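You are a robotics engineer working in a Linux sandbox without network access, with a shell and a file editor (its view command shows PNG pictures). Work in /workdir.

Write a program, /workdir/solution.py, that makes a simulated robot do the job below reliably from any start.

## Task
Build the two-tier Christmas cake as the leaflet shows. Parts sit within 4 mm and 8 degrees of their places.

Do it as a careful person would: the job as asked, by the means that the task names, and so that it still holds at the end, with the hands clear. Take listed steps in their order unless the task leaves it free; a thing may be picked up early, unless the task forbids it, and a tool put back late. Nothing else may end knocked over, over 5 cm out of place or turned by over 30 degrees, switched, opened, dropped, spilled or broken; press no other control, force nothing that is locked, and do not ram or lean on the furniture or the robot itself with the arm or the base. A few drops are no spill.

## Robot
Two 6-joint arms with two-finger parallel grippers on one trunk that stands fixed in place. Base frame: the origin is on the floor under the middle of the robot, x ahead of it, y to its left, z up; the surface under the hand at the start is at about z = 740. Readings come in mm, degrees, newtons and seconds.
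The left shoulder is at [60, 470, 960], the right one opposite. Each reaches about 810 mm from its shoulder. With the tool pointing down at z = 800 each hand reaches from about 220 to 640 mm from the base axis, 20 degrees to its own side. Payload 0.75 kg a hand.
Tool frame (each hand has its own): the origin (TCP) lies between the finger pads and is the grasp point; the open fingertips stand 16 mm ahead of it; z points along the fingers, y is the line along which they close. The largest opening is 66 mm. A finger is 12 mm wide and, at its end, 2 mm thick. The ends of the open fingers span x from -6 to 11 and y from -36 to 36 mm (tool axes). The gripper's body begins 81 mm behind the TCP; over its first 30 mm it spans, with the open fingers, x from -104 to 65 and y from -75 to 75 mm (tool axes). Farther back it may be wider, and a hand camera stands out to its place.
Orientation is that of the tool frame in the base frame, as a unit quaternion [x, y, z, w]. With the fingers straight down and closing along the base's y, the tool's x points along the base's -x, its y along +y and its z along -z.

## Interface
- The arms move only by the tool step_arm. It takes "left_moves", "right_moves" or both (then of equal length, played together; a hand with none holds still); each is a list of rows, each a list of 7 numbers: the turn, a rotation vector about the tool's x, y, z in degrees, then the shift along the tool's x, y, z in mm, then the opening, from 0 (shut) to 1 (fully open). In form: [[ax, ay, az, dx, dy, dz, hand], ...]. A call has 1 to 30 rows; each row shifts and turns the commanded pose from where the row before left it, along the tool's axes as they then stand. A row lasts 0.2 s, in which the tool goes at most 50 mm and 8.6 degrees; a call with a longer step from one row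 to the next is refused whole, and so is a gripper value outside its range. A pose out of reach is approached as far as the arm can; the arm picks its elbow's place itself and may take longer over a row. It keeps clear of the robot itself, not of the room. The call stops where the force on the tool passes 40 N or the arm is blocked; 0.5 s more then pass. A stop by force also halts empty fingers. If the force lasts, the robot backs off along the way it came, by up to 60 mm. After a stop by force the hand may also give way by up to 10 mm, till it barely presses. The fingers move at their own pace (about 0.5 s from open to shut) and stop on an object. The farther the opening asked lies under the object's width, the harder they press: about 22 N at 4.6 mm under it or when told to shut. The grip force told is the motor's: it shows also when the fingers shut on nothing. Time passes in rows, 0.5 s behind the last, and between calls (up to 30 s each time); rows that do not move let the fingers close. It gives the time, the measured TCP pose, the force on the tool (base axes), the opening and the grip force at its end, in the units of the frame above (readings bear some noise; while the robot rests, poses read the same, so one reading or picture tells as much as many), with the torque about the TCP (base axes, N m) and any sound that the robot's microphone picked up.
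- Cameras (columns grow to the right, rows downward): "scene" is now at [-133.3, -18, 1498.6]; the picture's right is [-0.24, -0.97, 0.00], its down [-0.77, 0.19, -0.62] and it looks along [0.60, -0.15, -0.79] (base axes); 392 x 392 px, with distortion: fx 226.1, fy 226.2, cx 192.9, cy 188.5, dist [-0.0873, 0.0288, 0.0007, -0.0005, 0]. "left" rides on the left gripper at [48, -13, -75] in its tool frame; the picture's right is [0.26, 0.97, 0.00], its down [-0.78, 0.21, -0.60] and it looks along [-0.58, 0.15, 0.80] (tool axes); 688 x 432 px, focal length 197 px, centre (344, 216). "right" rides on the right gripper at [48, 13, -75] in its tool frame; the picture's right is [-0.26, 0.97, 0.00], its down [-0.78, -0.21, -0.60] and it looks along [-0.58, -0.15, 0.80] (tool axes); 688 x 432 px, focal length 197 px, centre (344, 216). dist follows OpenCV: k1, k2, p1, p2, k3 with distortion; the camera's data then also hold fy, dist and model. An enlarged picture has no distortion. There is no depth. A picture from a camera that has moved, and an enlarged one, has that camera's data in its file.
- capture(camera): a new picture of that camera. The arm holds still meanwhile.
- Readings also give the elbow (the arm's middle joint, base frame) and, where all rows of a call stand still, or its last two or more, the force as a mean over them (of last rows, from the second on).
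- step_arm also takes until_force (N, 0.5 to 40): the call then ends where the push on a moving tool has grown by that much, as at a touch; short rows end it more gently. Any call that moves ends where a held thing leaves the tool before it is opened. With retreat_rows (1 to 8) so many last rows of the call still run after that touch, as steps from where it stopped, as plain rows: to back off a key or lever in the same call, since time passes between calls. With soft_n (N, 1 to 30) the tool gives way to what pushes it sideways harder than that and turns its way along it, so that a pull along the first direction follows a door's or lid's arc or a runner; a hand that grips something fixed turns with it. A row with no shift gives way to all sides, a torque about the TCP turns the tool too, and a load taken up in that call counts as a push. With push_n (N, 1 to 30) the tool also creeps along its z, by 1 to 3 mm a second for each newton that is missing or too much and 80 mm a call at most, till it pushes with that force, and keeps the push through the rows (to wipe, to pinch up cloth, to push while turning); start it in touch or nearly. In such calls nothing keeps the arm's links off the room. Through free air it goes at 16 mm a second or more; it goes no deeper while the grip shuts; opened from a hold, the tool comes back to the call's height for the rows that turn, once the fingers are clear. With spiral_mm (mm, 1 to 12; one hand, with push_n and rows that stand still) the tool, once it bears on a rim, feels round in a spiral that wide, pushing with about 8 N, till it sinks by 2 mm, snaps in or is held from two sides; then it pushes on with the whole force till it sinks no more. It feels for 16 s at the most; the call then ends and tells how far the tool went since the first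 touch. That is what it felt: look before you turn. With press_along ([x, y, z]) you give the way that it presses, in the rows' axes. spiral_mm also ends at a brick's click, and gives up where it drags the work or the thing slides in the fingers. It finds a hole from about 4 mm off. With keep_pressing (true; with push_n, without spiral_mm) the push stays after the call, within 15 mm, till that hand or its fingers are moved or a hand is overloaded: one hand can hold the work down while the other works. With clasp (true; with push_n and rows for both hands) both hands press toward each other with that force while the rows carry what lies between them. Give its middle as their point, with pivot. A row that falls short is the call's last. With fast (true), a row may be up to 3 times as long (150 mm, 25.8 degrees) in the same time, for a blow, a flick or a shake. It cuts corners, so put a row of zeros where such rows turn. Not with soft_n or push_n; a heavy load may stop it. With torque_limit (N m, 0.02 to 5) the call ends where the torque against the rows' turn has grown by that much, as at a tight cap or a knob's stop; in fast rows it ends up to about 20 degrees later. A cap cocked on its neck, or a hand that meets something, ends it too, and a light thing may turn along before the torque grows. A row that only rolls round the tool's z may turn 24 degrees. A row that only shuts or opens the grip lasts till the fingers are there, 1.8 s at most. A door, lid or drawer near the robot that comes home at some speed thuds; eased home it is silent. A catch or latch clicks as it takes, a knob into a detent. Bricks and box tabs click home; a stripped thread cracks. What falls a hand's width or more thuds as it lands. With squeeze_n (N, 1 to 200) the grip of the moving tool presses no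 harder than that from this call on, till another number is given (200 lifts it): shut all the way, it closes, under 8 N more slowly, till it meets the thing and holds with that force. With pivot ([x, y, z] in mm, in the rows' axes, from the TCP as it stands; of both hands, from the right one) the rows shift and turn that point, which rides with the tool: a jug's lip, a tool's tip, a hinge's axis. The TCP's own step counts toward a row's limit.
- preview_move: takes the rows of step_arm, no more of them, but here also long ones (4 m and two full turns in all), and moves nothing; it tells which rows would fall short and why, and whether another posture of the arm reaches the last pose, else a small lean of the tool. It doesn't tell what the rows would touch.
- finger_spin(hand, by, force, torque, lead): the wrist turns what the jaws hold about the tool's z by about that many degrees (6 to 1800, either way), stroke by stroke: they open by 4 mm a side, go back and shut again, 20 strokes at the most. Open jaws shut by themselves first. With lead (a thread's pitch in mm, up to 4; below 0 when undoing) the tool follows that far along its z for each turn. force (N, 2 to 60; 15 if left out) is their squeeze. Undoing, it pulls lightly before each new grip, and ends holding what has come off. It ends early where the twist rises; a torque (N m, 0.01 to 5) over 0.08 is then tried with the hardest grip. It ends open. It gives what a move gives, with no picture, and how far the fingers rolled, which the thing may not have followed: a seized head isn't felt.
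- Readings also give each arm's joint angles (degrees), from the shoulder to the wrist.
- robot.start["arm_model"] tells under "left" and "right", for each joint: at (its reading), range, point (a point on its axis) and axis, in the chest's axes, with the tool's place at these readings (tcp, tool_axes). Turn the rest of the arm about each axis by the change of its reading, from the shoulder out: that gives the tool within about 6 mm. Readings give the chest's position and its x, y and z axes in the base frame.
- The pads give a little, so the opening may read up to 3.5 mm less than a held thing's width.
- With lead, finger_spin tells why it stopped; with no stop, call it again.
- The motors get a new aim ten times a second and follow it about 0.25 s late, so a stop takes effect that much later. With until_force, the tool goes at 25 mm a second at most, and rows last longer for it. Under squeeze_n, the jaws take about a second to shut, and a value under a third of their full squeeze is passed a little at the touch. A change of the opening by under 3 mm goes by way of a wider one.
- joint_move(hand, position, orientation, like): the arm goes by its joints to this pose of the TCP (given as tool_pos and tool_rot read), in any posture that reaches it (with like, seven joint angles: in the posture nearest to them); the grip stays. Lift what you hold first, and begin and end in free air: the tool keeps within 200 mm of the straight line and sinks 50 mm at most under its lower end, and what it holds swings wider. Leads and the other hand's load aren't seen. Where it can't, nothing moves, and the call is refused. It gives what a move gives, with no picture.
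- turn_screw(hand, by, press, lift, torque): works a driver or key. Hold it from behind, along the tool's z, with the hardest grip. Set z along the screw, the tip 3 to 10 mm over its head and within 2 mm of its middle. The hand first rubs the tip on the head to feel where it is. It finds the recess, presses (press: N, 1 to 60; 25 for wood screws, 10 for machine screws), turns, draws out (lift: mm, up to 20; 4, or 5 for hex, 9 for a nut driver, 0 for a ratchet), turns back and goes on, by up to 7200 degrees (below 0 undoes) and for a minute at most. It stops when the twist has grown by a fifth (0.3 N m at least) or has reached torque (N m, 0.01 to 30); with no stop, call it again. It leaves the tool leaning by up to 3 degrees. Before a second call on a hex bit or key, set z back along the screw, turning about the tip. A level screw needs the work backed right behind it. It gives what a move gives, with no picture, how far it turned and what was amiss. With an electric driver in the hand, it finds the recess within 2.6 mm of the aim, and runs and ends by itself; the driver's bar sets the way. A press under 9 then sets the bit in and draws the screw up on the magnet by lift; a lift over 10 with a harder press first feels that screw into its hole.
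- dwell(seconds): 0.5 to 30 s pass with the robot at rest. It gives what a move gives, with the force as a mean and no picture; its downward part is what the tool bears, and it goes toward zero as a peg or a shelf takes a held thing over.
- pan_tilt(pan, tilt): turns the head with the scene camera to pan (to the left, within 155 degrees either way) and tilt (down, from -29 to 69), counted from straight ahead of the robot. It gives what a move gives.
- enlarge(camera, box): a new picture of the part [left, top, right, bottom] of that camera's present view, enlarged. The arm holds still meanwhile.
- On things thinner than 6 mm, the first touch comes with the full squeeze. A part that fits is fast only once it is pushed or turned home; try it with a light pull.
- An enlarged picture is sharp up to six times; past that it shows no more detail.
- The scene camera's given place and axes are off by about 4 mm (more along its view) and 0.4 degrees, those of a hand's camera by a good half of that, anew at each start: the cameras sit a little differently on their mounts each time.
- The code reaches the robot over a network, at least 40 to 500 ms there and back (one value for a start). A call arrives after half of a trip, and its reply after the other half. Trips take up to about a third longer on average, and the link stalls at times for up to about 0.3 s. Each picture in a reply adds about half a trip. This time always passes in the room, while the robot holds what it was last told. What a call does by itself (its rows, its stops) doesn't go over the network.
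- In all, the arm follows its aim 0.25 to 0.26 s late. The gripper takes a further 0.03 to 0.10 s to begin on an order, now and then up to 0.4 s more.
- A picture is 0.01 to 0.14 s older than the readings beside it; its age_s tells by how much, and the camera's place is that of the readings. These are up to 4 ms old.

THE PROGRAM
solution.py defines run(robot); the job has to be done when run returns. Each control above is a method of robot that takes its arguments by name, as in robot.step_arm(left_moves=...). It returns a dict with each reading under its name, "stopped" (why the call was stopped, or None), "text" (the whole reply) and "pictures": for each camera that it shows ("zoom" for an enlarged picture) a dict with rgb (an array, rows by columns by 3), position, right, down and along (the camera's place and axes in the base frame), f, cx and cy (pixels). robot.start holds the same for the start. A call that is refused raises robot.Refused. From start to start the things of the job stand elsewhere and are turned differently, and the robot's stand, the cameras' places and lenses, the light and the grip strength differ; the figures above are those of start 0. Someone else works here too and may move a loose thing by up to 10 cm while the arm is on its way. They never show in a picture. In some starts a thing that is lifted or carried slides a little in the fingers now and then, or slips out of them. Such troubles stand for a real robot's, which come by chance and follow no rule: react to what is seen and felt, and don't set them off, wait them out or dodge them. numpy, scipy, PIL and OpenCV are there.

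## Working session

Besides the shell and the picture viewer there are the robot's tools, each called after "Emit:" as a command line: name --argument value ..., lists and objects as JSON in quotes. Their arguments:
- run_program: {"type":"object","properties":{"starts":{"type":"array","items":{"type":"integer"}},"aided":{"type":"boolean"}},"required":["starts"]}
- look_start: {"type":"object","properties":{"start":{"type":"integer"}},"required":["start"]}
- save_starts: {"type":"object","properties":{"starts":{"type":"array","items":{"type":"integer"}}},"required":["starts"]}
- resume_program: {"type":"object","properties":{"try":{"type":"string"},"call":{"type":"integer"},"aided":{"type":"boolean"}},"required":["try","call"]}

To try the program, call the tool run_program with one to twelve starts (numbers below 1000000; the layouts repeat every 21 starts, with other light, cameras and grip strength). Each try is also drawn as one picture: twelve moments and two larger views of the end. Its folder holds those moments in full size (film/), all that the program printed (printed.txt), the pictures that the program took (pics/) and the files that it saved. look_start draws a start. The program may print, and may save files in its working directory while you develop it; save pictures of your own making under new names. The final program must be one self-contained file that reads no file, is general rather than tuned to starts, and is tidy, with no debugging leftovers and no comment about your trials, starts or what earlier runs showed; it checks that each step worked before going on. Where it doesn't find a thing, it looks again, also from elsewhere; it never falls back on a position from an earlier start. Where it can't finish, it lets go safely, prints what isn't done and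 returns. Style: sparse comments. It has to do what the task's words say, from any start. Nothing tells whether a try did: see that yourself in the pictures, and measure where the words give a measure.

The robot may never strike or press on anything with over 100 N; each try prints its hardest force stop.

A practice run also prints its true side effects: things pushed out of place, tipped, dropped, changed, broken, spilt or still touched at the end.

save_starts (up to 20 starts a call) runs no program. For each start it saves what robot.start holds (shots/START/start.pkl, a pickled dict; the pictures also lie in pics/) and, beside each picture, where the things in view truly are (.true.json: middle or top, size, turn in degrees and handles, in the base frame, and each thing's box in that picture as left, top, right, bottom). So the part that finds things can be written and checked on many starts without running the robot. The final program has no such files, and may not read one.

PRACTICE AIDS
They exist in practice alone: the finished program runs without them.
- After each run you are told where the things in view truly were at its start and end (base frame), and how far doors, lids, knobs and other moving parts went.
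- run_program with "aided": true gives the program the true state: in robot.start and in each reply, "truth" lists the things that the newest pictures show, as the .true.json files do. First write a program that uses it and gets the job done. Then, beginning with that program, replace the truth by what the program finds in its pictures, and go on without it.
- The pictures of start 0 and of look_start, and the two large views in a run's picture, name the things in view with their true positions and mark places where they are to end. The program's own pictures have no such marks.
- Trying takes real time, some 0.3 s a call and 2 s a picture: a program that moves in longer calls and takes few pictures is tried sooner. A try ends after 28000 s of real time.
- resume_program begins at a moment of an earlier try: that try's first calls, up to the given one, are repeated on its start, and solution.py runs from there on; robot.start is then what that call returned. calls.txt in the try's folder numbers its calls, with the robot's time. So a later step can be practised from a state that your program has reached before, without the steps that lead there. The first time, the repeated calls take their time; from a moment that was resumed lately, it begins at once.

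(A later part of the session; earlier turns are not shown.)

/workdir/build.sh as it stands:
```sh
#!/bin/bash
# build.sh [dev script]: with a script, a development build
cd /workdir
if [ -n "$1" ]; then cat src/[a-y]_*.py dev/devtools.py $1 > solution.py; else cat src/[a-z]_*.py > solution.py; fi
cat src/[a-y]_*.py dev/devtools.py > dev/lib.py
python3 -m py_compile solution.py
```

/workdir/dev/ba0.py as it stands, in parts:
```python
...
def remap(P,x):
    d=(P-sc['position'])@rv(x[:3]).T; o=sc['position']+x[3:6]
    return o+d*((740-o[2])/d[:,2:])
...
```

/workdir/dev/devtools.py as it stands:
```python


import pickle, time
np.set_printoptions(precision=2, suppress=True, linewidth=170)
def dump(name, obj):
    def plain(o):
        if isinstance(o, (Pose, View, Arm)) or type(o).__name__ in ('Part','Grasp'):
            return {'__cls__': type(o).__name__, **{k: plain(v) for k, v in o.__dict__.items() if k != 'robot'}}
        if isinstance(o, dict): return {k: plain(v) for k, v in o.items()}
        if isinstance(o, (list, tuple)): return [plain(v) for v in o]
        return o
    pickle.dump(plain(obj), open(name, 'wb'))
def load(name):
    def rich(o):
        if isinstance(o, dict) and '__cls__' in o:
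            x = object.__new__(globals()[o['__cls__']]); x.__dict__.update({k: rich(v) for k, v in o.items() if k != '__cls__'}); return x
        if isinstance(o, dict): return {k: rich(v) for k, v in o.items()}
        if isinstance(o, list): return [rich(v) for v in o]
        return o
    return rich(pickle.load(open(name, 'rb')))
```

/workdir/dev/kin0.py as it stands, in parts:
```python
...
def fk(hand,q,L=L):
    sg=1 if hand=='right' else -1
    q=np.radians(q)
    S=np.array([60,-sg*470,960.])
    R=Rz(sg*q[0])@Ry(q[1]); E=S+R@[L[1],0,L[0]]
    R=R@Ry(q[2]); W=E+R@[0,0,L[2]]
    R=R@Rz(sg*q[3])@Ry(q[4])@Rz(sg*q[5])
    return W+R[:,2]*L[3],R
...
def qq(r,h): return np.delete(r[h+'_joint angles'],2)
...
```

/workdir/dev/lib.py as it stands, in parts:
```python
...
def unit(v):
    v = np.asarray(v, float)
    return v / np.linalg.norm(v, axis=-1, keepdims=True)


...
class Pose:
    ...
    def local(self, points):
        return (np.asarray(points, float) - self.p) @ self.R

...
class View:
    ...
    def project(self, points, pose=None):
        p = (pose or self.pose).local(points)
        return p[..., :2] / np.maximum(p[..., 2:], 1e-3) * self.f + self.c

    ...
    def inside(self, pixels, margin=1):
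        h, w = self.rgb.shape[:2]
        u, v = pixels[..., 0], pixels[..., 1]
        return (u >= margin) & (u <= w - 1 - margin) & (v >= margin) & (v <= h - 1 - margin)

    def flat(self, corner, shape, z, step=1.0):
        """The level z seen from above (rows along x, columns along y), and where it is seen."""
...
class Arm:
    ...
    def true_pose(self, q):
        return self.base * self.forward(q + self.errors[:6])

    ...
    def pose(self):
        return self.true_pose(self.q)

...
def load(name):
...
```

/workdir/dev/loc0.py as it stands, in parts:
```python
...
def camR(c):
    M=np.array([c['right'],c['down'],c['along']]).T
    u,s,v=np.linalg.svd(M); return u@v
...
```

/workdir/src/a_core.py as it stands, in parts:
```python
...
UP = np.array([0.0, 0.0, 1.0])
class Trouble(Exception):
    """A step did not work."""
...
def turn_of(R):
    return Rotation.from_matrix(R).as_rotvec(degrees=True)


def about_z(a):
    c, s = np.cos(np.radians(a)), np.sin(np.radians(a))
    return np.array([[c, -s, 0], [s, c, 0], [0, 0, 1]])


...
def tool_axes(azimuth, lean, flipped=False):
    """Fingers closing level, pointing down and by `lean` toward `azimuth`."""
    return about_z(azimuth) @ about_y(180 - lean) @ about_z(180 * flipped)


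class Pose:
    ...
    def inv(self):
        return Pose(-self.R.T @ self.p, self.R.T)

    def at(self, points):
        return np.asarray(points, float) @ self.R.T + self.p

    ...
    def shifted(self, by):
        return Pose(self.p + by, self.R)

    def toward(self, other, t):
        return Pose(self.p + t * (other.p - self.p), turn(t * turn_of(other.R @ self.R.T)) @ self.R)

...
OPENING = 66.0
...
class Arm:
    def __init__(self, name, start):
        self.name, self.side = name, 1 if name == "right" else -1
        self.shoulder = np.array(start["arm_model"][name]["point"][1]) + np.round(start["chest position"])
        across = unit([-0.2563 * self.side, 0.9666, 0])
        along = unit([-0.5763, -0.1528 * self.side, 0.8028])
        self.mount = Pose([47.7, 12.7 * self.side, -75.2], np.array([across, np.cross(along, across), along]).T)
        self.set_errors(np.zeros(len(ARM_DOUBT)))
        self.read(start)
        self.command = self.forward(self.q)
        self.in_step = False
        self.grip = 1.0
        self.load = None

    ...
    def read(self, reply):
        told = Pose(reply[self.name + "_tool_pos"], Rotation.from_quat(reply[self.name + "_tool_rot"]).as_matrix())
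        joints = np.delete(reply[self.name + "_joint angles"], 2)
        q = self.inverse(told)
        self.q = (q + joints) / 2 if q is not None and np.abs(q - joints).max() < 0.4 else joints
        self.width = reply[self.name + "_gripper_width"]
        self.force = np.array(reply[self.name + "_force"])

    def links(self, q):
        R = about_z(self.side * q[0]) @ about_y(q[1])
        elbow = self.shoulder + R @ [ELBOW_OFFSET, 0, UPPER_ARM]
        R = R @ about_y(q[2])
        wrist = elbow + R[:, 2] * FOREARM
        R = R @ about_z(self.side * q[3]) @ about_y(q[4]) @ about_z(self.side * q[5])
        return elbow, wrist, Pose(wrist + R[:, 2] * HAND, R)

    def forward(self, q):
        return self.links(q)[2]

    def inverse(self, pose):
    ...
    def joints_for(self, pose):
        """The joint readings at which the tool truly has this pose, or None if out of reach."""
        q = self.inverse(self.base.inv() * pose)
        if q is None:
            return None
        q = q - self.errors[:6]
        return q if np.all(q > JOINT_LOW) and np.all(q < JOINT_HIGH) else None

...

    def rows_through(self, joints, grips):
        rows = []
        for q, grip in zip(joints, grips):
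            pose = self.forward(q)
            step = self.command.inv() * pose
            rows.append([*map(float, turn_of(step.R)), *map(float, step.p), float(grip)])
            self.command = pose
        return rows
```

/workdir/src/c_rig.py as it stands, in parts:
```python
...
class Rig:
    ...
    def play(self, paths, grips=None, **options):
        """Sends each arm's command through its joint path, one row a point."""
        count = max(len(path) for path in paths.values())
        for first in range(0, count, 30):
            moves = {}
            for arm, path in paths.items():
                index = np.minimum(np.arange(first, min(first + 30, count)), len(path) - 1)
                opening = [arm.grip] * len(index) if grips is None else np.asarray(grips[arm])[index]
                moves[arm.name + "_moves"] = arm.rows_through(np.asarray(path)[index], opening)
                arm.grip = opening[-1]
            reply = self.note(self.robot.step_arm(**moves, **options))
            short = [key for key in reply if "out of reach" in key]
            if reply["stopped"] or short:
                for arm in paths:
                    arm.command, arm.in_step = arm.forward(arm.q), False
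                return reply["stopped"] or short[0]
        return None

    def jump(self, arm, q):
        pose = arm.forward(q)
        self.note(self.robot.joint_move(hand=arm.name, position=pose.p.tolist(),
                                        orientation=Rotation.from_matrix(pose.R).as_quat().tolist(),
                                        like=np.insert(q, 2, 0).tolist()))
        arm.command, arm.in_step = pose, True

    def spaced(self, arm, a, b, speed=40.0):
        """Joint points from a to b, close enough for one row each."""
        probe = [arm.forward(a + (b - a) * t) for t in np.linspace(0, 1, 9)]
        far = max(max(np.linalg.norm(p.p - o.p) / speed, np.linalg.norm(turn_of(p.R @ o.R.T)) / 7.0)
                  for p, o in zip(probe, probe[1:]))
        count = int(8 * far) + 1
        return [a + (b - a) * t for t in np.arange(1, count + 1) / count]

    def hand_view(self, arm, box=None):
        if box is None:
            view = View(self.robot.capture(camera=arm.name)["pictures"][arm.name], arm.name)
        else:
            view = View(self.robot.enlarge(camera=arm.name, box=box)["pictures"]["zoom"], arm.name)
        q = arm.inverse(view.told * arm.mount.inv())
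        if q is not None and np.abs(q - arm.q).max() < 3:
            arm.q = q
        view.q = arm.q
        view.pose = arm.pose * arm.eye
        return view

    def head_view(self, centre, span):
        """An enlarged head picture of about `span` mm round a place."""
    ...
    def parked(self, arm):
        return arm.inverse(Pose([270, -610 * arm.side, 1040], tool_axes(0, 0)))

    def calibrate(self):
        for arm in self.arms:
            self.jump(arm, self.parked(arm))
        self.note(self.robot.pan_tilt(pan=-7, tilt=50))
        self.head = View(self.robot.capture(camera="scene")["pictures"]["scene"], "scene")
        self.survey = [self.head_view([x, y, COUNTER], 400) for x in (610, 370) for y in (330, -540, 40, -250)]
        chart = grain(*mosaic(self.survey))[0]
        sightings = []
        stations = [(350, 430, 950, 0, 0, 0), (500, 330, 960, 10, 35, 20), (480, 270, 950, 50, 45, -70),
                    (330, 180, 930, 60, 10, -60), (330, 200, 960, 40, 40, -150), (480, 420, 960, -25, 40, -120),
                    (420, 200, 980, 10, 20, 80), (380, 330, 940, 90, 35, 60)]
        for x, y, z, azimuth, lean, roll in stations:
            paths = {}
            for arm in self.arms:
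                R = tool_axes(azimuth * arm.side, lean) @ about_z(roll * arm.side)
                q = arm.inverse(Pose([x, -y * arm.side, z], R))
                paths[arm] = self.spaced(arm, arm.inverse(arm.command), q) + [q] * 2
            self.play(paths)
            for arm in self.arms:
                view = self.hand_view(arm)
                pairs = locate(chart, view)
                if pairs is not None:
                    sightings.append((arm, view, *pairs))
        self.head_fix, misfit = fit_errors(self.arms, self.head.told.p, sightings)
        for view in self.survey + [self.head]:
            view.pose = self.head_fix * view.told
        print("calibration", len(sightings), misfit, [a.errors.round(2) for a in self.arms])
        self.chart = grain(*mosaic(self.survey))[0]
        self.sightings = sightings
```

```bash
cd /workdir; cat > dev/fr.py <<'E'
from lib import *
for s in (0,17,10):
    log=load(f'runs/007_start{s}/fric.pkl')
    for h in ('left','right'):
        S=np.array([l[1] for l in log if l[0]==h]);T=np.array([l[2] for l in log if l[0]==h]);Q=np.array([l[3] for l in log if l[0]==h])
        O=T-Q
        n=len(O)//4; O=O.reshape(n,4,6);S=S.reshape(n,4,6)
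        c=O[:,2:].mean(1); d=(O*S)[:,2:].mean(1)
        print(s,h,'c',c.mean(0),c.std(0),'d',d.mean(0),d.std(0))
        if s==0 and h=='right':
            for i in range(n): print(T[4*i],c[i],d[i],(O[i,3]-O[i,1]))
E
python3 dev/fr.py; cat runs/007_start0/calls.txt | head -32 | tr '\n' ';'
```

```text
0 left c [ 0.13 -1.34 -0.21 -0.25 -0.23  0.31] [0.06 0.28 0.13 0.27 0.11 0.21] d [0.16 1.19 0.58 0.16 0.34 0.17] [0.06 0.18 0.22 0.3  0.14 0.33]
0 right c [ 0.14 -1.35 -0.29 -0.18 -0.17  0.27] [0.08 0.27 0.12 0.13 0.11 0.22] d [0.16 1.13 0.5  0.13 0.32 0.25] [0.09 0.14 0.1  0.3  0.08 0.25]
[ 46.73   7.16 104.57   6.63  37.95 -21.02] [ 0.21 -1.16 -0.25 -0.09 -0.33  0.15] [0.19 1.06 0.46 0.26 0.37 0.34] [ 0.17  0.11 -0.1  -0.21 -0.23  0.05]
[ 35.77   2.1  109.87   6.41  46.54 -15.62] [ 0.13 -1.01 -0.36  0.02 -0.08  0.1 ] [0.14 1.05 0.54 0.09 0.28 0.14] [-0.    0.13 -0.16  0.4   0.29 -0.32]
[ 33.86   5.96 104.19  -0.76  49.75 -11.1 ] [ 0.19 -1.05 -0.44 -0.08 -0.15  0.22] [0.26 0.98 0.46 0.35 0.38 0.42] [-0.05  0.06 -0.09  0.16  0.03 -0.48]
[37.97 41.23 47.07 -3.62 76.82 13.  ] [ 0.11 -1.89 -0.06 -0.22 -0.36  0.23] [ 0.05  1.36  0.46  0.29  0.16 -0.1 ] [ 0.09 -0.58  0.9  -0.38 -0.64  0.32]
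[48.66 17.6  83.06 -3.66 66.9  -4.76] [ 0.17 -1.3  -0.43 -0.18 -0.06  0.35] [0.31 1.04 0.3  0.25 0.33 0.4 ] [-0.1   0.2  -0.38  0.04  0.06 -0.09]
[ 21.86  12.28 105.8   42.29  16.83 -49.39] [ 0.26 -1.35 -0.29 -0.43 -0.12  0.81] [-0.    0.97  0.59 -0.63  0.45  0.7 ] [ 0.3  0.2  0.  -0.6 -0.1  0.9]
[ 37.33  24.36  78.5  -20.74  43.91  31.83] [ 0.08 -1.51 -0.34 -0.32 -0.06  0.24] [0.16 1.3  0.63 0.16 0.3  0.13] [ 0.1  -0.19  0.25 -0.25  0.22  0.4 ]
[ 40.62  25.26  87.07 -26.52  26.26  36.46] [-0.02 -1.56 -0.15 -0.13 -0.16  0.07] [ 0.15  1.25  0.56  0.26  0.28 -0.06] [ 0.03 -0.12  0.49 -0.81 -0.25  0.69]
17 left c [ 0.1  -1.28 -0.36 -0.11 -0.12  0.14] [0.1  0.28 0.19 0.14 0.15 0.15] d [0.11 1.1  0.47 0.11 0.17 0.15] [0.05 0.18 0.14 0.09 0.14 0.08]
17 right c [ 0.06 -1.39 -0.16 -0.22 -0.23  0.2 ] [0.06 0.15 0.11 0.23 0.14 0.17] d [0.12 1.05 0.4  0.19 0.26 0.12] [0.06 0.1  0.14 0.24 0.17 0.3 ]
10 left c [ 0.13 -1.38 -0.21 -0.13 -0.19  0.13] [0.06 0.24 0.06 0.11 0.15 0.13] d [0.14 1.1  0.38 0.12 0.35 0.19] [0.07 0.19 0.14 0.15 0.08 0.21]
10 right c [ 0.16 -1.36 -0.3  -0.12 -0.09  0.22] [0.07 0.26 0.13 0.3  0.17 0.3 ] d [ 0.21  1.13  0.39 -0.03  0.24  0.31] [0.05 0.11 0.12 0.25 0.12 0.29]
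1 2.6 s joint_move;2 5.4 s joint_move;3 6.9 s pan_tilt;4 7.3 s capture;5 8.0 s enlarge;6 8.6 s enlarge;7 9.3 s enlarge;8 9.9 s enlarge;9 10.6 s enlarge;10 11.4 s enlarge;11 12.1 s enlarge;12 12.7 s enlarge;13 16.1 s step_arm;14 16.5 s capture;15 18.2 s capture;16 22.0 s step_arm;17 22.4 s capture;18 23.8 s capture;19 30.0 s step_arm;20 30.5 s capture;21 32.2 s capture;22 36.1 s step_arm;23 36.6 s capture;24 38.1 s capture;25 43.0 s step_arm;26 43.5 s capture;27 45.2 s capture;28 50.4 s step_arm;29 50.9 s capture;30 52.4 s capture;31 60.3 s step_arm;32 60.7 s capture;
```

```bash
cd /workdir; cat > dev/dim.py <<'E'
from lib import *
d=load('runs/007_start0/cal.pkl')
def tile(v,c,z,half,step):
    n=int(2*half/step); rgb,seen=v.flat(np.array(c)-half,(n,n),z,step); return rgb
def blobs(rgb,c,half,step,th):
    g=rgb.max(2); n,lab,st,cen=cv2.connectedComponentsWithStats((g<th).astype('u1'))
    P=[(cen[i][::-1]*step+np.array(c)-half,2*np.sqrt(st[i,4]/np.pi)*step) for i in range(1,n) if 10<st[i,4]*step**2<300]
    return P
ims=[]
for name,c,z,half,th in (('large',(486,-165),816,100,110),('small',(303,-126),790,50,110),('plate',(418,-546),762,90,215)):
    step=half/225
    for v in d['survey'][4:]+[s[1] for s in d['sight'] if s[0]=='right']:
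        if not v.inside(v.project(np.array([*c,z])),40) or v.pose.local([*c,z])[2]<0: continue
        t=tile(v,c,z,half,step)
        if name=='plate': t=np.dstack([t.min(2)]*3)
        B=blobs(t,c,half,step,th if name!='plate' else 170)
        if len(B)==4:
            P=np.array([b[0] for b in B]); m=P.mean(0)
            w=(t.min(2)>170).astype('u1'); n,lab,st,cen=cv2.connectedComponentsWithStats(w); k=1+np.argmax(st[1:,4])
            print(name,v.camera,v.pose.p,m,np.linalg.norm(P-m,axis=1),np.array([b[1] for b in B]),st[k,2:4]*step); ims.append(tile(v,c,z,half,step))
ims=ims[:9]
while len(ims)%3: ims.append(ims[0]*0)
cv2.imwrite('pics/a.png',np.vstack([np.hstack([cv2.resize(i,(450,450)) for i in ims[k:k+3]]) for k in range(0,len(ims),3)])[:,:,::-1])
E
python3 dev/dim.py
```

```text
large scene [-129.7    -8.67 1499.91] [ 478.23 -162.72] [57.86 57.75 57.78 57.89] [11.36 11.31 11.17 11.18] [187.11 181.78]
small scene [-129.7    -8.67 1499.91] [ 295.48 -124.04] [25.76 25.93 25.94 25.84] [4.26 4.15 3.97 4.09] [82.44 82.89]
small right [ 331.78 -247.55  989.21] [ 294.09 -128.68] [25.86 25.81 25.97 25.88] [4.59 3.71 5.06 4.43] [82.44 81.33]
small right [ 336.9  -249.62 1024.84] [ 293.75 -128.59] [25.92 25.83 25.83 25.81] [4.12 3.94 4.05 4.12] [82.67 82.  ]
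```

```bash
cd /workdir; cat > dev/dim.py <<'E'
from lib import *
import sys
def tile(v,c,z,half,step):
    n=int(2*half/step); rgb,seen=v.flat(np.array(c)-half,(n,n),z,step); return rgb
def blobs(rgb,c,half,step,th):
    g=rgb.min(2); w=(g>th).astype('u1')
    n,lab,st,cen=cv2.connectedComponentsWithStats(w); k=1+np.argmax(st[1:,4])
    n,lab,s2,cen=cv2.connectedComponentsWithStats((lab!=k).astype('u1'))
    P=[(cen[i][::-1]*step+np.array(c)-half,2*np.sqrt(s2[i,4]/np.pi)*step) for i in range(1,n) if 10<s2[i,4]*step**2<250 and s2[i,4]>0.65*s2[i,2]*s2[i,3] and (np.ptp(rgb[lab==i].mean(0))<60 or half>80)]
    return P,st[k,2:4]*step
ims=[]
for s,L in ((0,(('large',(480,-165),816,100),('small',(296,-126),790,50),('plate',(412,-546),762,90))),(17,(('large',(501,-162),816,105),('small',(318,-110),790,55),('plate',(475,-435),762,95)))):
  d=load(f'runs/007_start{s}/cal.pkl'); R=d['arms'][1]
  for x in d['sight']: x[1].pose=R.true_pose(x[1].q)*R.eye
  for name,c,z,half in L:
    step=half/225; obs=[]
    for v in d['survey']+[s[1] for s in d['sight'] if s[0]=='right']:
        if not v.inside(v.project(np.array([*c,z])),40) or v.pose.local([*c,z])[2]<0: continue
        t=tile(v,c,z,half,step)
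        B,sz=blobs(t,c,half,step,np.percentile(t.min(2),80)*0.7)
        if len(B)==4:
            P=np.array([b[0] for b in B]); m=P.mean(0); obs.append((v.pose.p,unit(np.r_[m,z]-v.pose.p)))
            print(name,v.camera,v.pose.p,m,np.linalg.norm(P-m,axis=1).mean().round(2),np.array([b[1] for b in B]),sz); ims.append(t)
    if len(obs)>1:
        A=sum(np.eye(3)-np.outer(u,u) for o,u in obs); print('   tri',np.linalg.solve(A,sum((np.eye(3)-np.outer(u,u))@o for o,u in obs)))
E
python3 dev/dim.py
```

```text
large scene [-129.7    -8.67 1499.91] [ 478.27 -162.74] 57.81 [12.97 12.88 12.75 12.75] [187.11 188.  ]
large scene [-129.7    -8.67 1499.91] [ 478.25 -162.8 ] 57.81 [12.67 12.84 12.73 12.63] [187.11 187.56]
large right [ 418.34 -453.19 1018.2 ] [ 479.2  -164.75] 57.73 [12.28 11.75 12.02 11.35] [183.56 178.67]
large right [ 387.77 -162.88 1043.23] [ 478.48 -162.74] 57.57 [13.2  13.2  12.93 13.11] [159.11 188.  ]
   tri [ 479.33 -162.95  814.73]
small scene [-129.7    -8.67 1499.91] [ 295.53 -124.14] 25.85 [5.67 5.48 5.18 5.44] [82.22 83.11]
plate scene [-129.7    -8.67 1499.91] [ 411.46 -544.09] 57.92 [13.86 14.41 13.59 14.08] [152.  147.2]
plate scene [-129.7    -8.67 1499.91] [ 411.5  -544.04] 57.67 [14.02 14.37 12.68 13.66] [152.  152.8]
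   tri [-129.7    -8.67 1499.91]
large right [ 465.87 -349.92  981.43] [ 498.16 -165.3 ] 57.71 [13.36 11.89 12.66 11.94] [191.8  166.13]
large right [ 423.19 -450.86 1018.08] [ 497.77 -165.03] 57.75 [12.32 11.73 12.15 10.97] [183.87 179.2 ]
large right [ 387.4  -163.84 1040.88] [ 497.53 -163.93] 57.64 [13.36 13.6  12.93 13.16] [162.4  190.87]
large right [ 332.83 -383.82  981.11] [ 497.48 -165.12] 57.92 [11.68 11.7  11.17 11.37] [210.  201.6]
   tri [ 498.2  -163.98  815.06]
small scene [-126.11   -7.57 1494.48] [ 316.14 -112.08] 30.04 [4.72 4.79 4.82 4.9 ] [82.38 83.36]
plate scene [-126.11   -7.57 1494.48] [ 473.3  -436.66] 58.02 [14.54 14.6  14.54 14.43] [152. 152.]
plate scene [-126.11   -7.57 1494.48] [ 472.95 -436.61] 58.0 [14.72 14.57 14.53 14.46] [152.42 152.42]
plate right [ 301.8  -420.23 1023.88] [ 472.92 -436.56] 58.09 [14.65 13.87 14.02 13.32] [153.27 152.84]
plate right [ 387.4  -163.84 1040.88] [ 472.39 -436.85] 58.11 [13.92 13.14 13.94 13.59] [154.11 153.69]
   tri [ 472.44 -436.31  762.67]
```

```bash
cd /workdir; python3 - <<'E'
s=open('src/a_core.py').read()
s=s.replace("""        told = Pose(reply[self.name + "_tool_pos"], Rotation.from_quat(reply[self.name + "_tool_rot"]).as_matrix())
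        joints = np.delete(reply[self.name + "_joint angles"], 2)
        q = self.inverse(told)
        self.q = (q + joints) / 2 if q is not None and np.abs(q - joints).max() < 0.4 else joints
""","""        self.q = np.delete(reply[self.name + "_joint angles"], 2)
""")
s=s.replace("""        self.command = self.forward(self.q)
        self.in_step = False
""","""        self.aim = self.q
        self.in_step = False
        self.learnt = np.zeros((2, 6))
        self.last_run = None
""")
a=s.index("    def rows_through")
s=s[:a]+'''    def edges(self, q):
        """How far the aim must lie below and above the joints at q for them to move: sag and friction."""
        elbow, wrist, _ = self.links(q)
        lever = np.linalg.norm((elbow - self.shoulder)[:2]) * np.sign(q[1] + 11) + np.linalg.norm((wrist - self.shoulder)[:2])
        middle = np.array([0.1, -0.0024 * lever, -0.27, -0.15, -0.17, 0.2])
        half = np.array([0.14, 0.68 + 0.0008 * abs(lever), 0.44, 0.16, 0.27, 0.2])
        return np.array([middle - half, middle + half]) + self.learnt

    def aims_for(self, path):
        """Aims that draw the joints along the path in spite of sag and friction."""
        low, high = self.edges(self.q)
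        slack = np.clip((self.aim - self.q - low) / np.maximum(high - low, 0.05), 0, 1)
        aims, before = [], self.q
        for q in path:
            slack = np.clip(slack + (q - before) / 0.1, 0, 1)
            low, high = self.edges(q)
            aims.append(q + low + slack * (high - low))
            before = q
        return aims, slack

    def learn(self, rate):
        """Takes the miss of the last free move into the edges."""
        if self.last_run is not None:
            goal, slack = self.last_run
            miss = np.clip(goal - self.q, -0.5, 0.5) * rate
            self.learnt = self.learnt + np.array([miss * (1 - 0.6 * slack), miss * (0.4 + 0.6 * slack)])
            self.last_run = None

    def rows_through(self, aims, grips):
        rows, before = [], self.forward(self.aim)
        for aim, grip in zip(aims, grips):
            pose = self.forward(aim)
            step = before.inv() * pose
            rows.append([*map(float, turn_of(step.R)), *map(float, step.p), float(grip)])
            before, self.aim = pose, aim
        return rows
'''
open('src/a_core.py','w').write(s)
s=open('src/c_rig.py').read()
s=s.replace("arm.command, arm.in_step = arm.forward(arm.q), False","arm.aim, arm.in_step, arm.last_run = arm.q, False, None")
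s=s.replace("arm.command, arm.in_step = pose, True","arm.aim, arm.in_step = q, True")
s=s.replace("arm.inverse(arm.command)","arm.aim")
s=s.replace("    def hand_view(",'''    def follow(self, arm, path, hold=1, **options):
        """Moves along a joint path, then slackens the aim so that the joints stay."""
        aims, slack = arm.aims_for(path)
        rest = path[-1] + arm.edges(path[-1]).mean(0)
        if np.linalg.norm(arm.forward(aims[0]).p - arm.forward(arm.aim).p) > 30:
            aims.insert(0, (arm.aim + aims[0]) / 2)
        arm.last_run = path[-1], slack
        return self.play({arm: aims + [aims[-1]] * hold + [rest]}, **options)

    def line(self, arm, goal, step):
        start = arm.pose
        count = int(max(np.linalg.norm(goal.p - start.p) / step, np.linalg.norm(turn_of(goal.R @ start.R.T)) / 5)) + 1
        path = [arm.joints_for(start.toward(goal, t)) for t in np.arange(1, count + 1) / count]
        if any(q is None for q in path):
            raise Trouble("a place is out of reach")
        return path

    def glide(self, arm, goal, step=6.0, **options):
        return self.follow(arm, self.line(arm, goal, step), **options)

    def travel(self, arm, q):
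        return self.follow(arm, self.spaced(arm, arm.q, q, 32))

    def set_grip(self, arm, width, **options):
        return self.play({arm: [arm.aim]}, {arm: [np.clip(width / OPENING, 0, 1)]}, **options)

    def hand_view(''')
open('src/c_rig.py','w').write(s)
E
cat > dev/t2.py <<'E'
def run(robot):
    rig=Rig(robot); t0=time.time()
    rig.calibrate(); L,R=rig.arms
    dump('cal.pkl',dict(survey=rig.survey,arms=rig.arms,head=rig.head,fix=rig.head_fix,chart=rig.chart))
    rig.travel(L,rig.parked(L))
    shots=[]
    P=np.array([400,-100,1150.]); d=unit(P-rig.head.pose.p); z=unit(np.cross(UP,d))
    for k,y in enumerate((d,np.cross(d,z))):
        for sg in (1,-1):
            q=R.joints_for(Pose(P,np.array([np.cross(sg*y,z),sg*y,z]).T))
            if q is None or abs(q[5])>160: continue
            rig.travel(R,q)
            for w in (66,12):
                rig.set_grip(R,w); rig.hand_view(R)
                shots.append((rig.head_view(R.pose.at([0,0,-80]),330),R.pose,w))
                shots.append((rig.head_view(R.pose.at([0,0,-30]),130),R.pose,w))
    dump('shots.pkl',shots); rig.set_grip(R,66)
    def rep(tag,goal):
        qe=R.q.copy(); rig.hand_view(R); print(tag,R.pose.p-goal.p,turn_of(R.pose.R@goal.R.T),'q',R.q-R.joints_for(goal),'enc',qe-R.q); R.learn(0.6)
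    for P,az,lean in (([450,-200,930],35,10),([560,-120,930],35,45),([540,-260,930],0,30),([350,-30,900],50,25)):
        g=Pose(P,tool_axes(az,lean))
        rig.travel(R,R.joints_for(g.shifted(UP*60)))
        rig.glide(R,g,12); rep('hover',g)
        rig.glide(R,g); rep(' fix',g)
        g=g.shifted([1.5,-1,-3]); rig.glide(R,g); rep(' nudge',g)
        for dz in (8,20,30):
            g=g.shifted(-UP*dz); rig.glide(R,g,4); rep(' down',g)
        rig.glide(R,g.shifted(UP*100),15)
    print(R.learnt)
E
./build.sh dev/t2.py
```

```text
(no output)
```

Emit:
run_program --starts '[0]'

```text
start 0: the program ran to its end; ended at 208 s after 121 calls; force stops 0; side effects: none; picture: runs/008_start0/film.png
truly, at the start (base frame, mm): large iced cake middle [486.0, -165.0, 778.0], turned -93.0 degrees; cake dowel middle [550.0, 158.0, 807.0], turned -90.0 degrees; cake pillar middle [633.0, 94.0, 765.0], turned -99.0 degrees; sugar fir middle [269.0, 214.0, 762.0], turned 161.0 degrees; cake candle middle [338.0, 158.0, 776.0], turned -90.0 degrees; cake dowel middle [550.0, 106.0, 807.0], turned -90.0 degrees; cake pillar middle [359.0, 238.0, 752.0], turned -10.0 degrees; sugar fir middle [511.0, 239.0, 748.0], turned 45.0 degrees; cake candle middle [338.0, 106.0, 776.0], turned -90.0 degrees; cake dowel middle [550.0, 54.0, 807.0], turned -90.0 degrees; cake pillar middle [620.0, 178.0, 765.0], turned 33.0 degrees; sugar fir middle [598.0, 224.0, 762.0], turned -168.0 degrees; cake candle middle [340.0, 56.0, 776.0], turned -90.0 degrees; cake dowel middle [550.0, 2.0, 807.0], turned -90.0 degrees; cake pillar middle [491.0, 95.0, 783.0], turned -172.0 degrees; sugar fir middle [557.0, 215.0, 762.0], turned -169.0 degrees
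truly, at the end (base frame, mm): large iced cake middle [486.0, -165.0, 778.0], turned -93.0 degrees; cake dowel middle [550.0, 158.0, 807.0], turned -90.0 degrees; cake pillar middle [633.0, 94.0, 765.0], turned -99.0 degrees; sugar fir middle [269.0, 214.0, 762.0], turned 161.0 degrees; cake candle middle [338.0, 158.0, 776.0], turned -90.0 degrees; cake dowel middle [550.0, 106.0, 807.0], turned -90.0 degrees; cake pillar middle [359.0, 238.0, 752.0], turned -10.0 degrees; sugar fir middle [511.0, 239.0, 748.0], turned 45.0 degrees; cake candle middle [338.0, 106.0, 776.0], turned -90.0 degrees; cake dowel middle [550.0, 54.0, 807.0], turned -90.0 degrees; cake pillar middle [620.0, 178.0, 765.0], turned 33.0 degrees; sugar fir middle [598.0, 224.0, 762.0], turned -168.0 degrees; cake candle middle [340.0, 56.0, 776.0], turned -90.0 degrees; cake dowel middle [550.0, 2.0, 807.0], turned -90.0 degrees; cake pillar middle [491.0, 95.0, 783.0], turned -172.0 degrees; sugar fir middle [557.0, 215.0, 762.0], turned -169.0 degrees
 0.27 -0.17]
 down [0.27 0.06 0.29] [ 0.01 -0.11 -0.13] q [ 0.02 -0.03  0.01 -0.1  -0.07  0.19] enc [-0.02  0.22 -0.25  0.12  0.1  -0.12]
hover [-0.62 -0.88 -0.88] [-0.3   0.28 -0.08] q [ 0.01 -0.01 -0.   -0.32  0.42  0.3 ] enc [-0.03  0.24 -0.3   0.2   0.12 -0.26]
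 fix [-0.49 -0.7  -0.4 ] [-0.26  0.24 -0.1 ] q [ 0.02 -0.03 -0.05 -0.37  0.43  0.38] enc [-0.04  0.25 -0.35  0.25  0.11 -0.23]
 nudge [-0.24  0.83  0.65] [-0.02 -0.21  0.09] q [ 0.11 -0.04  0.02 -0.33 -0.13  0.23] enc [-0.03  0.11 -0.13  0.21  0.04 -0.17]
 down [-0.22  0.82 -1.2 ] [0.13 0.16 0.15] q [-0.01  0.16 -0.06  0.75 -0.06 -0.68] enc [-0.1   0.14 -0.19 -0.12  0.17 -0.11]
 down [-0.21  0.22  0.07] [ 0.3  -0.04 -0.07] q [-0.01 -0.05  0.19  0.41 -0.34 -0.2 ] enc [-0.07  0.17 -0.3   0.29  0.1  -0.36]
 down [ 0.12 -1.35  0.6 ] [-0.09 -0.05 -0.11] q [-0.08 -0.17  0.17 -0.43  0.01  0.37] enc [-0.08  0.21 -0.33  0.62  0.17 -0.71]
hover [-0.09  1.35  1.17] [0.17 0.01 0.11] q [ 0.08 -0.04 -0.18  0.28  0.11 -0.21] enc [-0.06  0.21 -0.25  0.16  0.09 -0.13]
 fix [0.17 0.93 0.9 ] [0.24 0.05 0.12] q [-0.02 -0.02 -0.17  0.45  0.03 -0.38] enc [-0.06  0.19 -0.26  0.1   0.07 -0.16]
 nudge [-0.6   0.65 -0.86] [0.14 0.27 0.11] q [-0.01  0.07 -0.02  0.46  0.04 -0.37] enc [-0.06  0.23 -0.25  0.14 -0.08 -0.13]
 down [0.06 0.17 0.06] [-0.06  0.06  0.42] q [-0.06 -0.01 -0.02  0.29 -0.05 -0.67] enc [-0.    0.18 -0.33  0.18  0.02 -0.17]
 down [ 1.01 -0.48 -0.46] [-0.29 -0.1  -0.02] q [ 0.01  0.2  -0.19 -0.43  0.11  0.22] enc [-0.05  0.18 -0.3   0.39  0.02 -0.39]
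 down [ 0.21 -0.2   0.62] [ 0.18 -0.19 -0.13] q [-0.04 -0.12  0.14 -0.15 -0.23  0.31] enc [-0.08  0.22 -0.34  0.27  0.2  -0.46]
hover [-1.25  0.26 -1.38] [-0.13  0.08 -0.11] q [ 0.18  0.11  0.07 -0.19  0.    0.41] enc [-0.12  0.17 -0.27  0.11  0.11 -0.16]
 fix [ 0.49  0.62 -0.22] [ 0.2  -0.12  0.27] q [-0.06  0.04  0.05  0.18 -0.36 -0.42] enc [-0.08  0.14 -0.25 -0.07  0.07 -0.03]
 nudge [ 0.28 -0.77 -0.99] [-0.18 -0.21 -0.01] q [ 0.03  0.02  0.17 -0.44 -0.13  0.27] enc [-0.14  0.22 -0.22  0.16  0.05 -0.17]
 down [-1.04 -0.2   0.38] [-0.07  0.17  0.01] q [ 0.05 -0.1   0.03  0.16  0.21 -0.05] enc [-0.15  0.15 -0.15  0.12 -0.04 -0.25]
 down [1.57 0.29 0.46] [ 0.06  0.09 -0.09] q [-0.18  0.13 -0.33  0.28  0.18 -0.28] enc [-0.1   0.18 -0.14 -0.23  0.17 -0.08]
 down [ 0.57 -0.71  0.41] [ 0.01 -0.12  0.17] q [-0.1  -0.12  0.14  0.02 -0.12 -0.3 ] enc [-0.04  0.15 -0.22  0.39  0.12 -0.26]
[[-0.04  0.11 -0.06  0.09  0.08  0.06]
 [-0.04  0.32 -0.08  0.15 -0.   -0.1 ]]
```

```bash
cd /workdir; python3 - <<'E'
import sys; sys.path.insert(0,'dev')
from loc0 import *
data=pickle.load(open('dev/data6.pkl','rb'))
for h in ('left','right'):
    D=[(Rot.from_quat(r[h+'_tool_rot']).as_matrix(),c['position']-r[h+'_tool_pos'],fk(h,qq(r,h),[300,60,300,199.5])[0]-r[h+'_tool_pos'],qq(r,h)) for hh,c,r,R,t in data if hh==h]
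    A=np.vstack([np.hstack([R,np.eye(3)]) for R,d,_,_ in D]); b=np.concatenate([d[1] for d in D])
    x=np.linalg.lstsq(A,b,rcond=None)[0]; print(h,x,(A@x-b).reshape(-1,3).std(0)); print((b-A[:,:3]@x[:3]).reshape(-1,3).T)
    print(np.array([d[2] for d in D]).T)
E
cat > dev/gs.py <<'E'
from lib import *
sh=load('runs/008_start0/shots.pkl'); ims=[]
for v,pose,w in sh:
    d=pose.local(v.pose.p); big=v.f<900
    ax=0 if abs(d[1])>abs(d[0]) else 1
    half=160 if big else 64; n=480; st=2*half/n; z0=-240 if big else -96
    a,zz=np.meshgrid(np.arange(n)*st-half,np.arange(n)*st+z0)
    P=np.zeros((n,n,3)); P[...,ax]=a; P[...,2]=zz
    uv=v.project(pose.at(P)).astype('f4'); im=cv2.remap(v.rgb,uv[...,0],uv[...,1],cv2.INTER_CUBIC)
    im=(255*(im/255.)**0.55).astype('u1')
    g=40 if big else 20
    for t in range(-240,241,g):
        x=int((t+half)/st); y=int((t-z0)/st)
        o=im.copy(); cv2.line(o,(x,0),(x,n),(255,0,0),1); cv2.line(o,(0,y),(n,y),(255,0,0),1); im=cv2.addWeighted(im,.6,o,.4,0)
        cv2.putText(im,str(t),(x,10),0,.35,(255,0,0)); cv2.putText(im,str(t),(0,y),0,.35,(255,0,0))
    cv2.putText(im,'xy'[ax]+str(w)+str(d.round()),(40,n-5),0,.5,(255,255,0)); ims.append(im)
print(len(ims))
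ims=[ims[i] for i in (0,1,3)]+[ims[i] for i in (-4,-3,-1)]
cv2.imwrite('pics/a.png',np.vstack([np.hstack(ims[:3]),np.hstack(ims[3:])])[:,:,::-1])
E
python3 dev/gs.py
```

```text
left [ 47.51 -12.82 -74.38   0.13   0.89   0.67] [0.62 0.8  0.42]
[[ 0.79  0.94 -1.08  0.39  1.03 -0.42  0.74  0.48  0.04 -0.57  0.07  0.13 -0.46 -1.11  0.12  0.72  0.13 -0.78  0.69 -0.07  0.49  0.51]
 [ 0.18  1.38  0.92  2.    1.17 -0.24  1.79  0.73  1.96  0.22  1.42  0.54  0.36  1.97  0.87  2.12 -0.4   0.2  -0.37  1.73  0.73  0.3 ]
 [ 0.38  0.78  0.94  0.81  0.16  0.7   0.58  0.92  0.26  0.1   0.66  0.41  0.9   0.75  0.54  0.75  0.6   2.16  1.1   0.35  0.26  0.72]]
[[ 0.25 -0.03  0.09  0.34  0.04 -0.01  0.   -0.56  0.3   0.44  0.54  0.27  0.49  0.57  0.09  0.38  0.2  -0.03  0.27  0.7   0.42 -0.14]
 [ 0.12 -0.21 -0.35 -0.07  0.36 -0.63 -0.68 -0.12 -0.05 -0.37  0.3   0.27  0.44 -0.3  -0.17  0.5  -0.14 -0.18 -0.49 -0.3  -0.28 -0.39]
 [-0.15  0.51  0.59  0.14  0.25 -0.03  0.22 -0.07  0.14  0.26  0.51 -0.26  0.24  0.69  0.12  0.28 -0.21  0.    0.6   0.51 -0.11 -0.12]]
right [ 47.57  12.65 -74.82  -0.98  -0.14   0.73] [0.64 0.83 0.6 ]
[[-0.79 -0.52 -0.73 -1.73  0.08 -2.   -1.19 -0.88 -0.96 -0.6  -2.22 -1.78 -0.2  -0.39 -1.06 -1.12 -0.78 -1.17 -0.53  0.17 -1.17 -1.96]
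 [-1.49  1.03 -0.91  0.43  0.84 -0.69  0.93 -0.6   0.26 -1.   -0.24  1.13  1.43 -0.63  0.18 -0.3   0.3  -1.33 -0.6  -0.84  0.02 -0.93]
 [ 1.09  0.85  0.31  1.04  1.09  0.42  1.2   0.9   0.72  0.32  0.24  0.99  0.32  0.33  1.14  0.69  2.72 -0.49  0.69  0.15  1.02  0.38]]
[[ 0.32  0.47  0.36  0.38  0.24  0.29 -0.1   0.12  0.21  0.31  0.02  0.08  0.65  0.54  0.69  0.48 -0.12  0.13  0.93  0.45  0.43  0.34]
 [ 0.46 -0.1  -0.2   0.71  0.18  0.71  0.24  0.41  0.21 -0.05 -0.01  0.2   0.15 -0.33  0.03  0.07  0.55  0.29  0.21  0.47  0.23  0.03]
 [ 0.86 -0.56  0.48  0.51  0.38  0.13  0.33 -0.2  -0.34 -0.07 -0.24  0.28 -0.33  0.16  0.2  -0.29 -0.21  0.55  0.06  0.64 -0.29  0.33]]
12
```

View /workdir/pics/a.png

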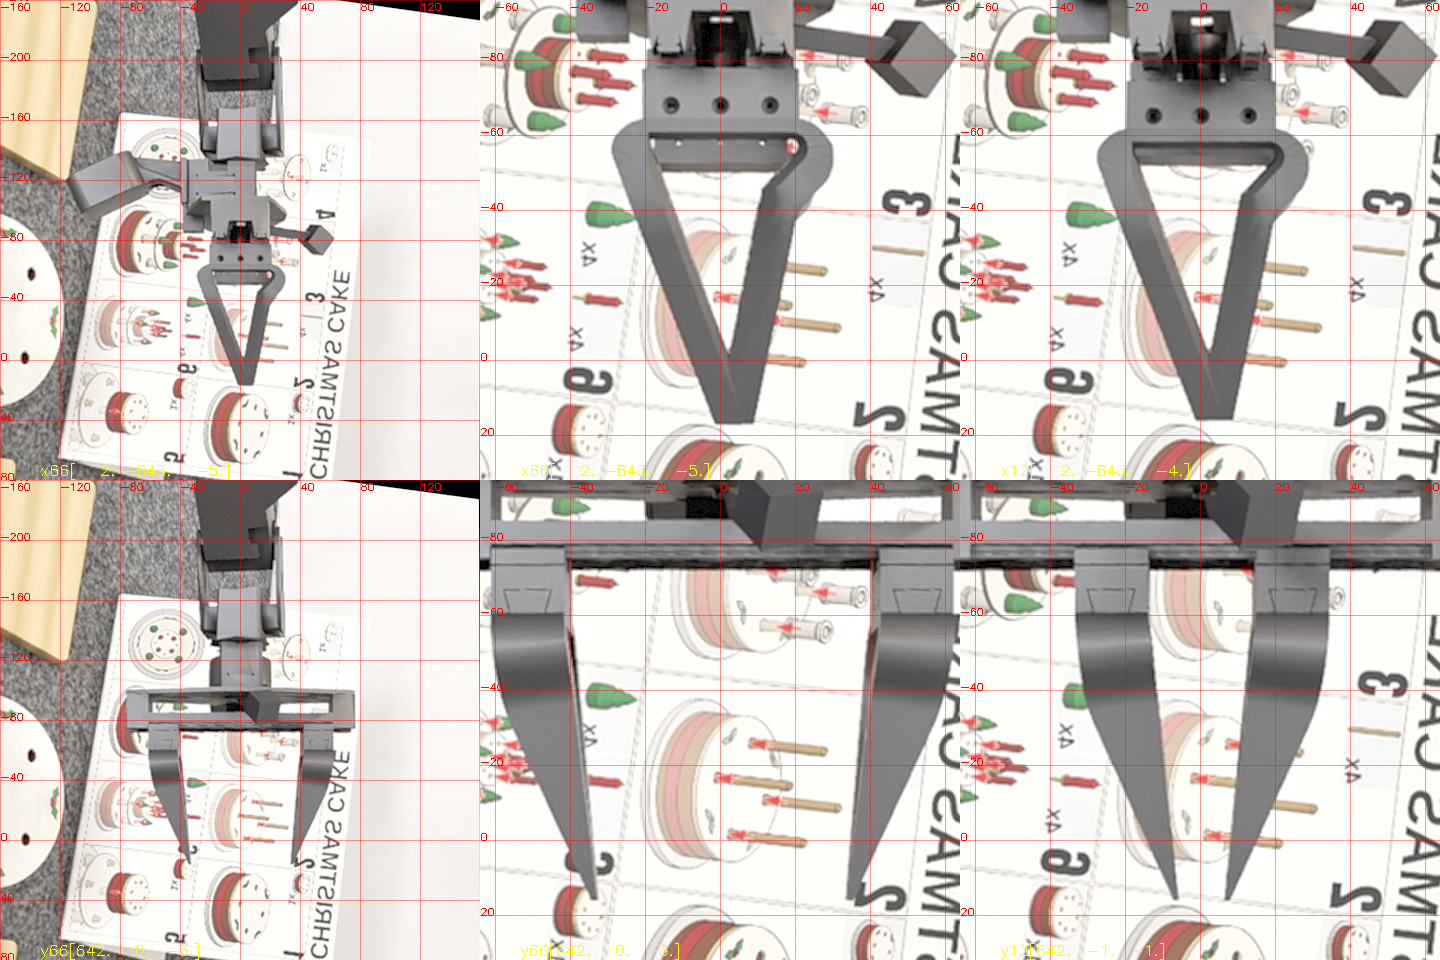

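```bash
cd /workdir; python3 - <<'E'
import sys; sys.path.insert(0,'dev')
from loc0 import *
from scipy.optimize import least_squares
data=pickle.load(open('dev/data6.pkl','rb'))
def rv(v): return Rot.from_rotvec(np.radians(v)).as_matrix()
def f(x):
    out=[]
    for h,c,r,R,t in data:
        s=1 if h=='right' else -1
        P,Rt=fk(h,qq(r,h)+x[:6],[300,60,300,199.5])
        a=np.array([-0.2563*s,0.9666,0]);l=np.array([-0.5763,-0.1528*s,0.8028]);M=rv(x[9:12]*[s,1,s])@np.array([a,np.cross(l,a),l]).T
        out.append(np.r_[P+Rt@(x[6:9]*[1,s,1])-c['position'],5*Rot.from_matrix(Rt@M@camR(c).T).as_rotvec(degrees=True)])
    return np.r_[np.ravel(out),x[:6]*3]
s=least_squares(f,np.r_[np.zeros(6),47,12,-75,0,0,0]); np.set_printoptions(precision=3); print(s.x,s.fun[:-6].reshape(-1,6).std(0))
E
cat > dev/t3.py <<'E'
def run(robot):
    rig=Rig(robot); t0=time.time()
    rig.calibrate(); L,R=rig.arms
    dump('cal.pkl',dict(survey=rig.survey,arms=rig.arms,head=rig.head,fix=rig.head_fix,chart=rig.chart))
    rig.travel(L,rig.parked(L))
    shots=[]
    def settle(arm,g,n=2,step=6):
        for i in range(n):
            rig.glide(arm,g,step); v=rig.hand_view(arm); arm.learn(.5)
        print('   err',arm.pose.p-g.p)
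    def look(tag,c,span=160):
        shots.append((tag,rig.head_view(c,span),rig.hand_view(R),R.pose)); print(tag,R.width,R.force,R.pose.p)
    c=np.array([295.3,-124.5,740])
    for az,lean,off in ((90,11,26.0),(80,22,26.0)):
        Rt=tool_axes(az,lean); f=about_z(az)[:,0]
        tip=np.array([-0.5,0,16.5])
        g=Pose(c-f*off+UP*3-Rt@tip,Rt)
        rig.travel(R,R.joints_for(g.shifted(UP*150-f*15)))
        settle(R,g.shifted(UP*4-f*15),1,12); settle(R,g,2,4); look('at',c+UP*30)
        rig.set_grip(R,0); rig.play({R:[R.aim]*3}); look('shut',c+UP*30)
        rig.glide(R,g.shifted(UP*50),5); look('up',c+UP*70)
        rig.glide(R,g.shifted(UP*50+[30,-60,0]),12); rig.glide(R,g.shifted(UP*50),12); look('moved',c+UP*70)
        settle(R,g.shifted(UP*10),1); rig.glide(R,g.shifted(-UP*1),3); rig.set_grip(R,66); look('down',c+UP*30)
        rig.glide(R,g.shifted(UP*4-f*15)); rig.glide(R,g.shifted(UP*150-f*15),15)
    dump('shots.pkl',shots)
E
sed -i 's/47.7, 12.7 \* self.side, -75.2/47.6, 12.7 * self.side, -74.8/' src/a_core.py
./build.sh dev/t3.py
```

```text
[ -0.021  -0.175   0.155   0.031   0.024   0.     47.547  12.749 -74.638   0.026  -0.077   0.007] [0.904 0.893 0.641 0.618 0.652 0.715]
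```

Emit:
run_program --starts '[0]'

```text
start 0: the program ran to its end; ended at 160 s after 93 calls; force stops 0; side effects: none; picture: runs/009_start0/film.png
truly, at the start (base frame, mm): large iced cake middle [486.0, -165.0, 778.0], turned -93.0 degrees; cake dowel middle [550.0, 158.0, 807.0], turned -90.0 degrees; cake pillar middle [633.0, 94.0, 765.0], turned -99.0 degrees; sugar fir middle [269.0, 214.0, 762.0], turned 161.0 degrees; cake candle middle [338.0, 158.0, 776.0], turned -90.0 degrees; cake dowel middle [550.0, 106.0, 807.0], turned -90.0 degrees; cake pillar middle [359.0, 238.0, 752.0], turned -10.0 degrees; sugar fir middle [511.0, 239.0, 748.0], turned 45.0 degrees; cake candle middle [338.0, 106.0, 776.0], turned -90.0 degrees; cake dowel middle [550.0, 54.0, 807.0], turned -90.0 degrees; cake pillar middle [620.0, 178.0, 765.0], turned 33.0 degrees; sugar fir middle [598.0, 224.0, 762.0], turned -168.0 degrees; cake candle middle [340.0, 56.0, 776.0], turned -90.0 degrees; cake dowel middle [550.0, 2.0, 807.0], turned -90.0 degrees; cake pillar middle [491.0, 95.0, 783.0], turned -172.0 degrees; sugar fir middle [557.0, 215.0, 762.0], turned -169.0 degrees
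truly, at the end (base frame, mm): large iced cake middle [486.0, -165.0, 778.0], turned -93.0 degrees; cake dowel middle [550.0, 158.0, 807.0], turned -90.0 degrees; cake pillar middle [633.0, 94.0, 765.0], turned -99.0 degrees; sugar fir middle [269.0, 214.0, 762.0], turned 161.0 degrees; cake candle middle [338.0, 158.0, 776.0], turned -90.0 degrees; cake dowel middle [550.0, 106.0, 807.0], turned -90.0 degrees; cake pillar middle [359.0, 238.0, 752.0], turned -10.0 degrees; sugar fir middle [511.0, 239.0, 748.0], turned 45.0 degrees; cake candle middle [338.0, 106.0, 776.0], turned -90.0 degrees; cake dowel middle [550.0, 54.0, 807.0], turned -90.0 degrees; cake pillar middle [620.0, 178.0, 765.0], turned 33.0 degrees; sugar fir middle [598.0, 224.0, 762.0], turned -168.0 degrees; cake candle middle [340.0, 56.0, 776.0], turned -90.0 degrees; cake dowel middle [550.0, 2.0, 807.0], turned -90.0 degrees; cake pillar middle [491.0, 95.0, 783.0], turned -172.0 degrees; sugar fir middle [557.0, 215.0, 762.0], turned -169.0 degrees
calibration 16 0.18006346376432086 [array([ 0.29, -0.16,  0.16, -0.76,  1.15, -2.31, -1.54,  0.18,  0.25,  0.16,  0.06,  2.65, -0.75, -1.38,  0.07, -0.26,  0.02]), array([-0.58, -0.45,  0.24,  2.21,  1.76,  0.26,  1.62, -0.86, -0.34,  0.24,  0.4 ,  0.72, -1.35,  1.94,  0.04,  0.11,  0.01])]
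   err [-0.71 -0.02  2.31]
   err [ 0.48  0.14 -0.03]
at 66.0 [ 0.7  1.2 -1.8] [ 295.8  -153.99  759.09]
shut 0.2 [-0.7 -1.1  0.6] [ 296.85 -154.59  759.44]
up 0.2 [ 0.4 -0.9 -0.4] [ 294.12 -154.42  809.11]
moved 0.2 [-0.7  0.3 -2.3] [ 293.71 -155.92  808.67]
   err [-0.41 -1.01 -0.48]
down 66.1 [-2.6 -2.9 -0.9] [ 295.37 -154.08  758.55]
   err [-0.56 -0.1   0.67]
   err [ 0.8  -0.27  0.85]
at 66.1 [-1.8 -0.2  1. ] [ 290.36 -156.71  759.09]
shut 0.0 [-1.5  0.5 -0.4] [ 290.72 -154.86  759.68]
up 0.0 [-1.2 -1.  -1.1] [ 288.55 -154.98  808.13]
moved 0.0 [-0.4  0.7 -0.3] [ 287.68 -156.62  806.62]
   err [ 0.1   0.92 -1.59]
down 65.8 [-1.8 -0.6  0. ] [ 290.24 -155.97  758.6 ]
```

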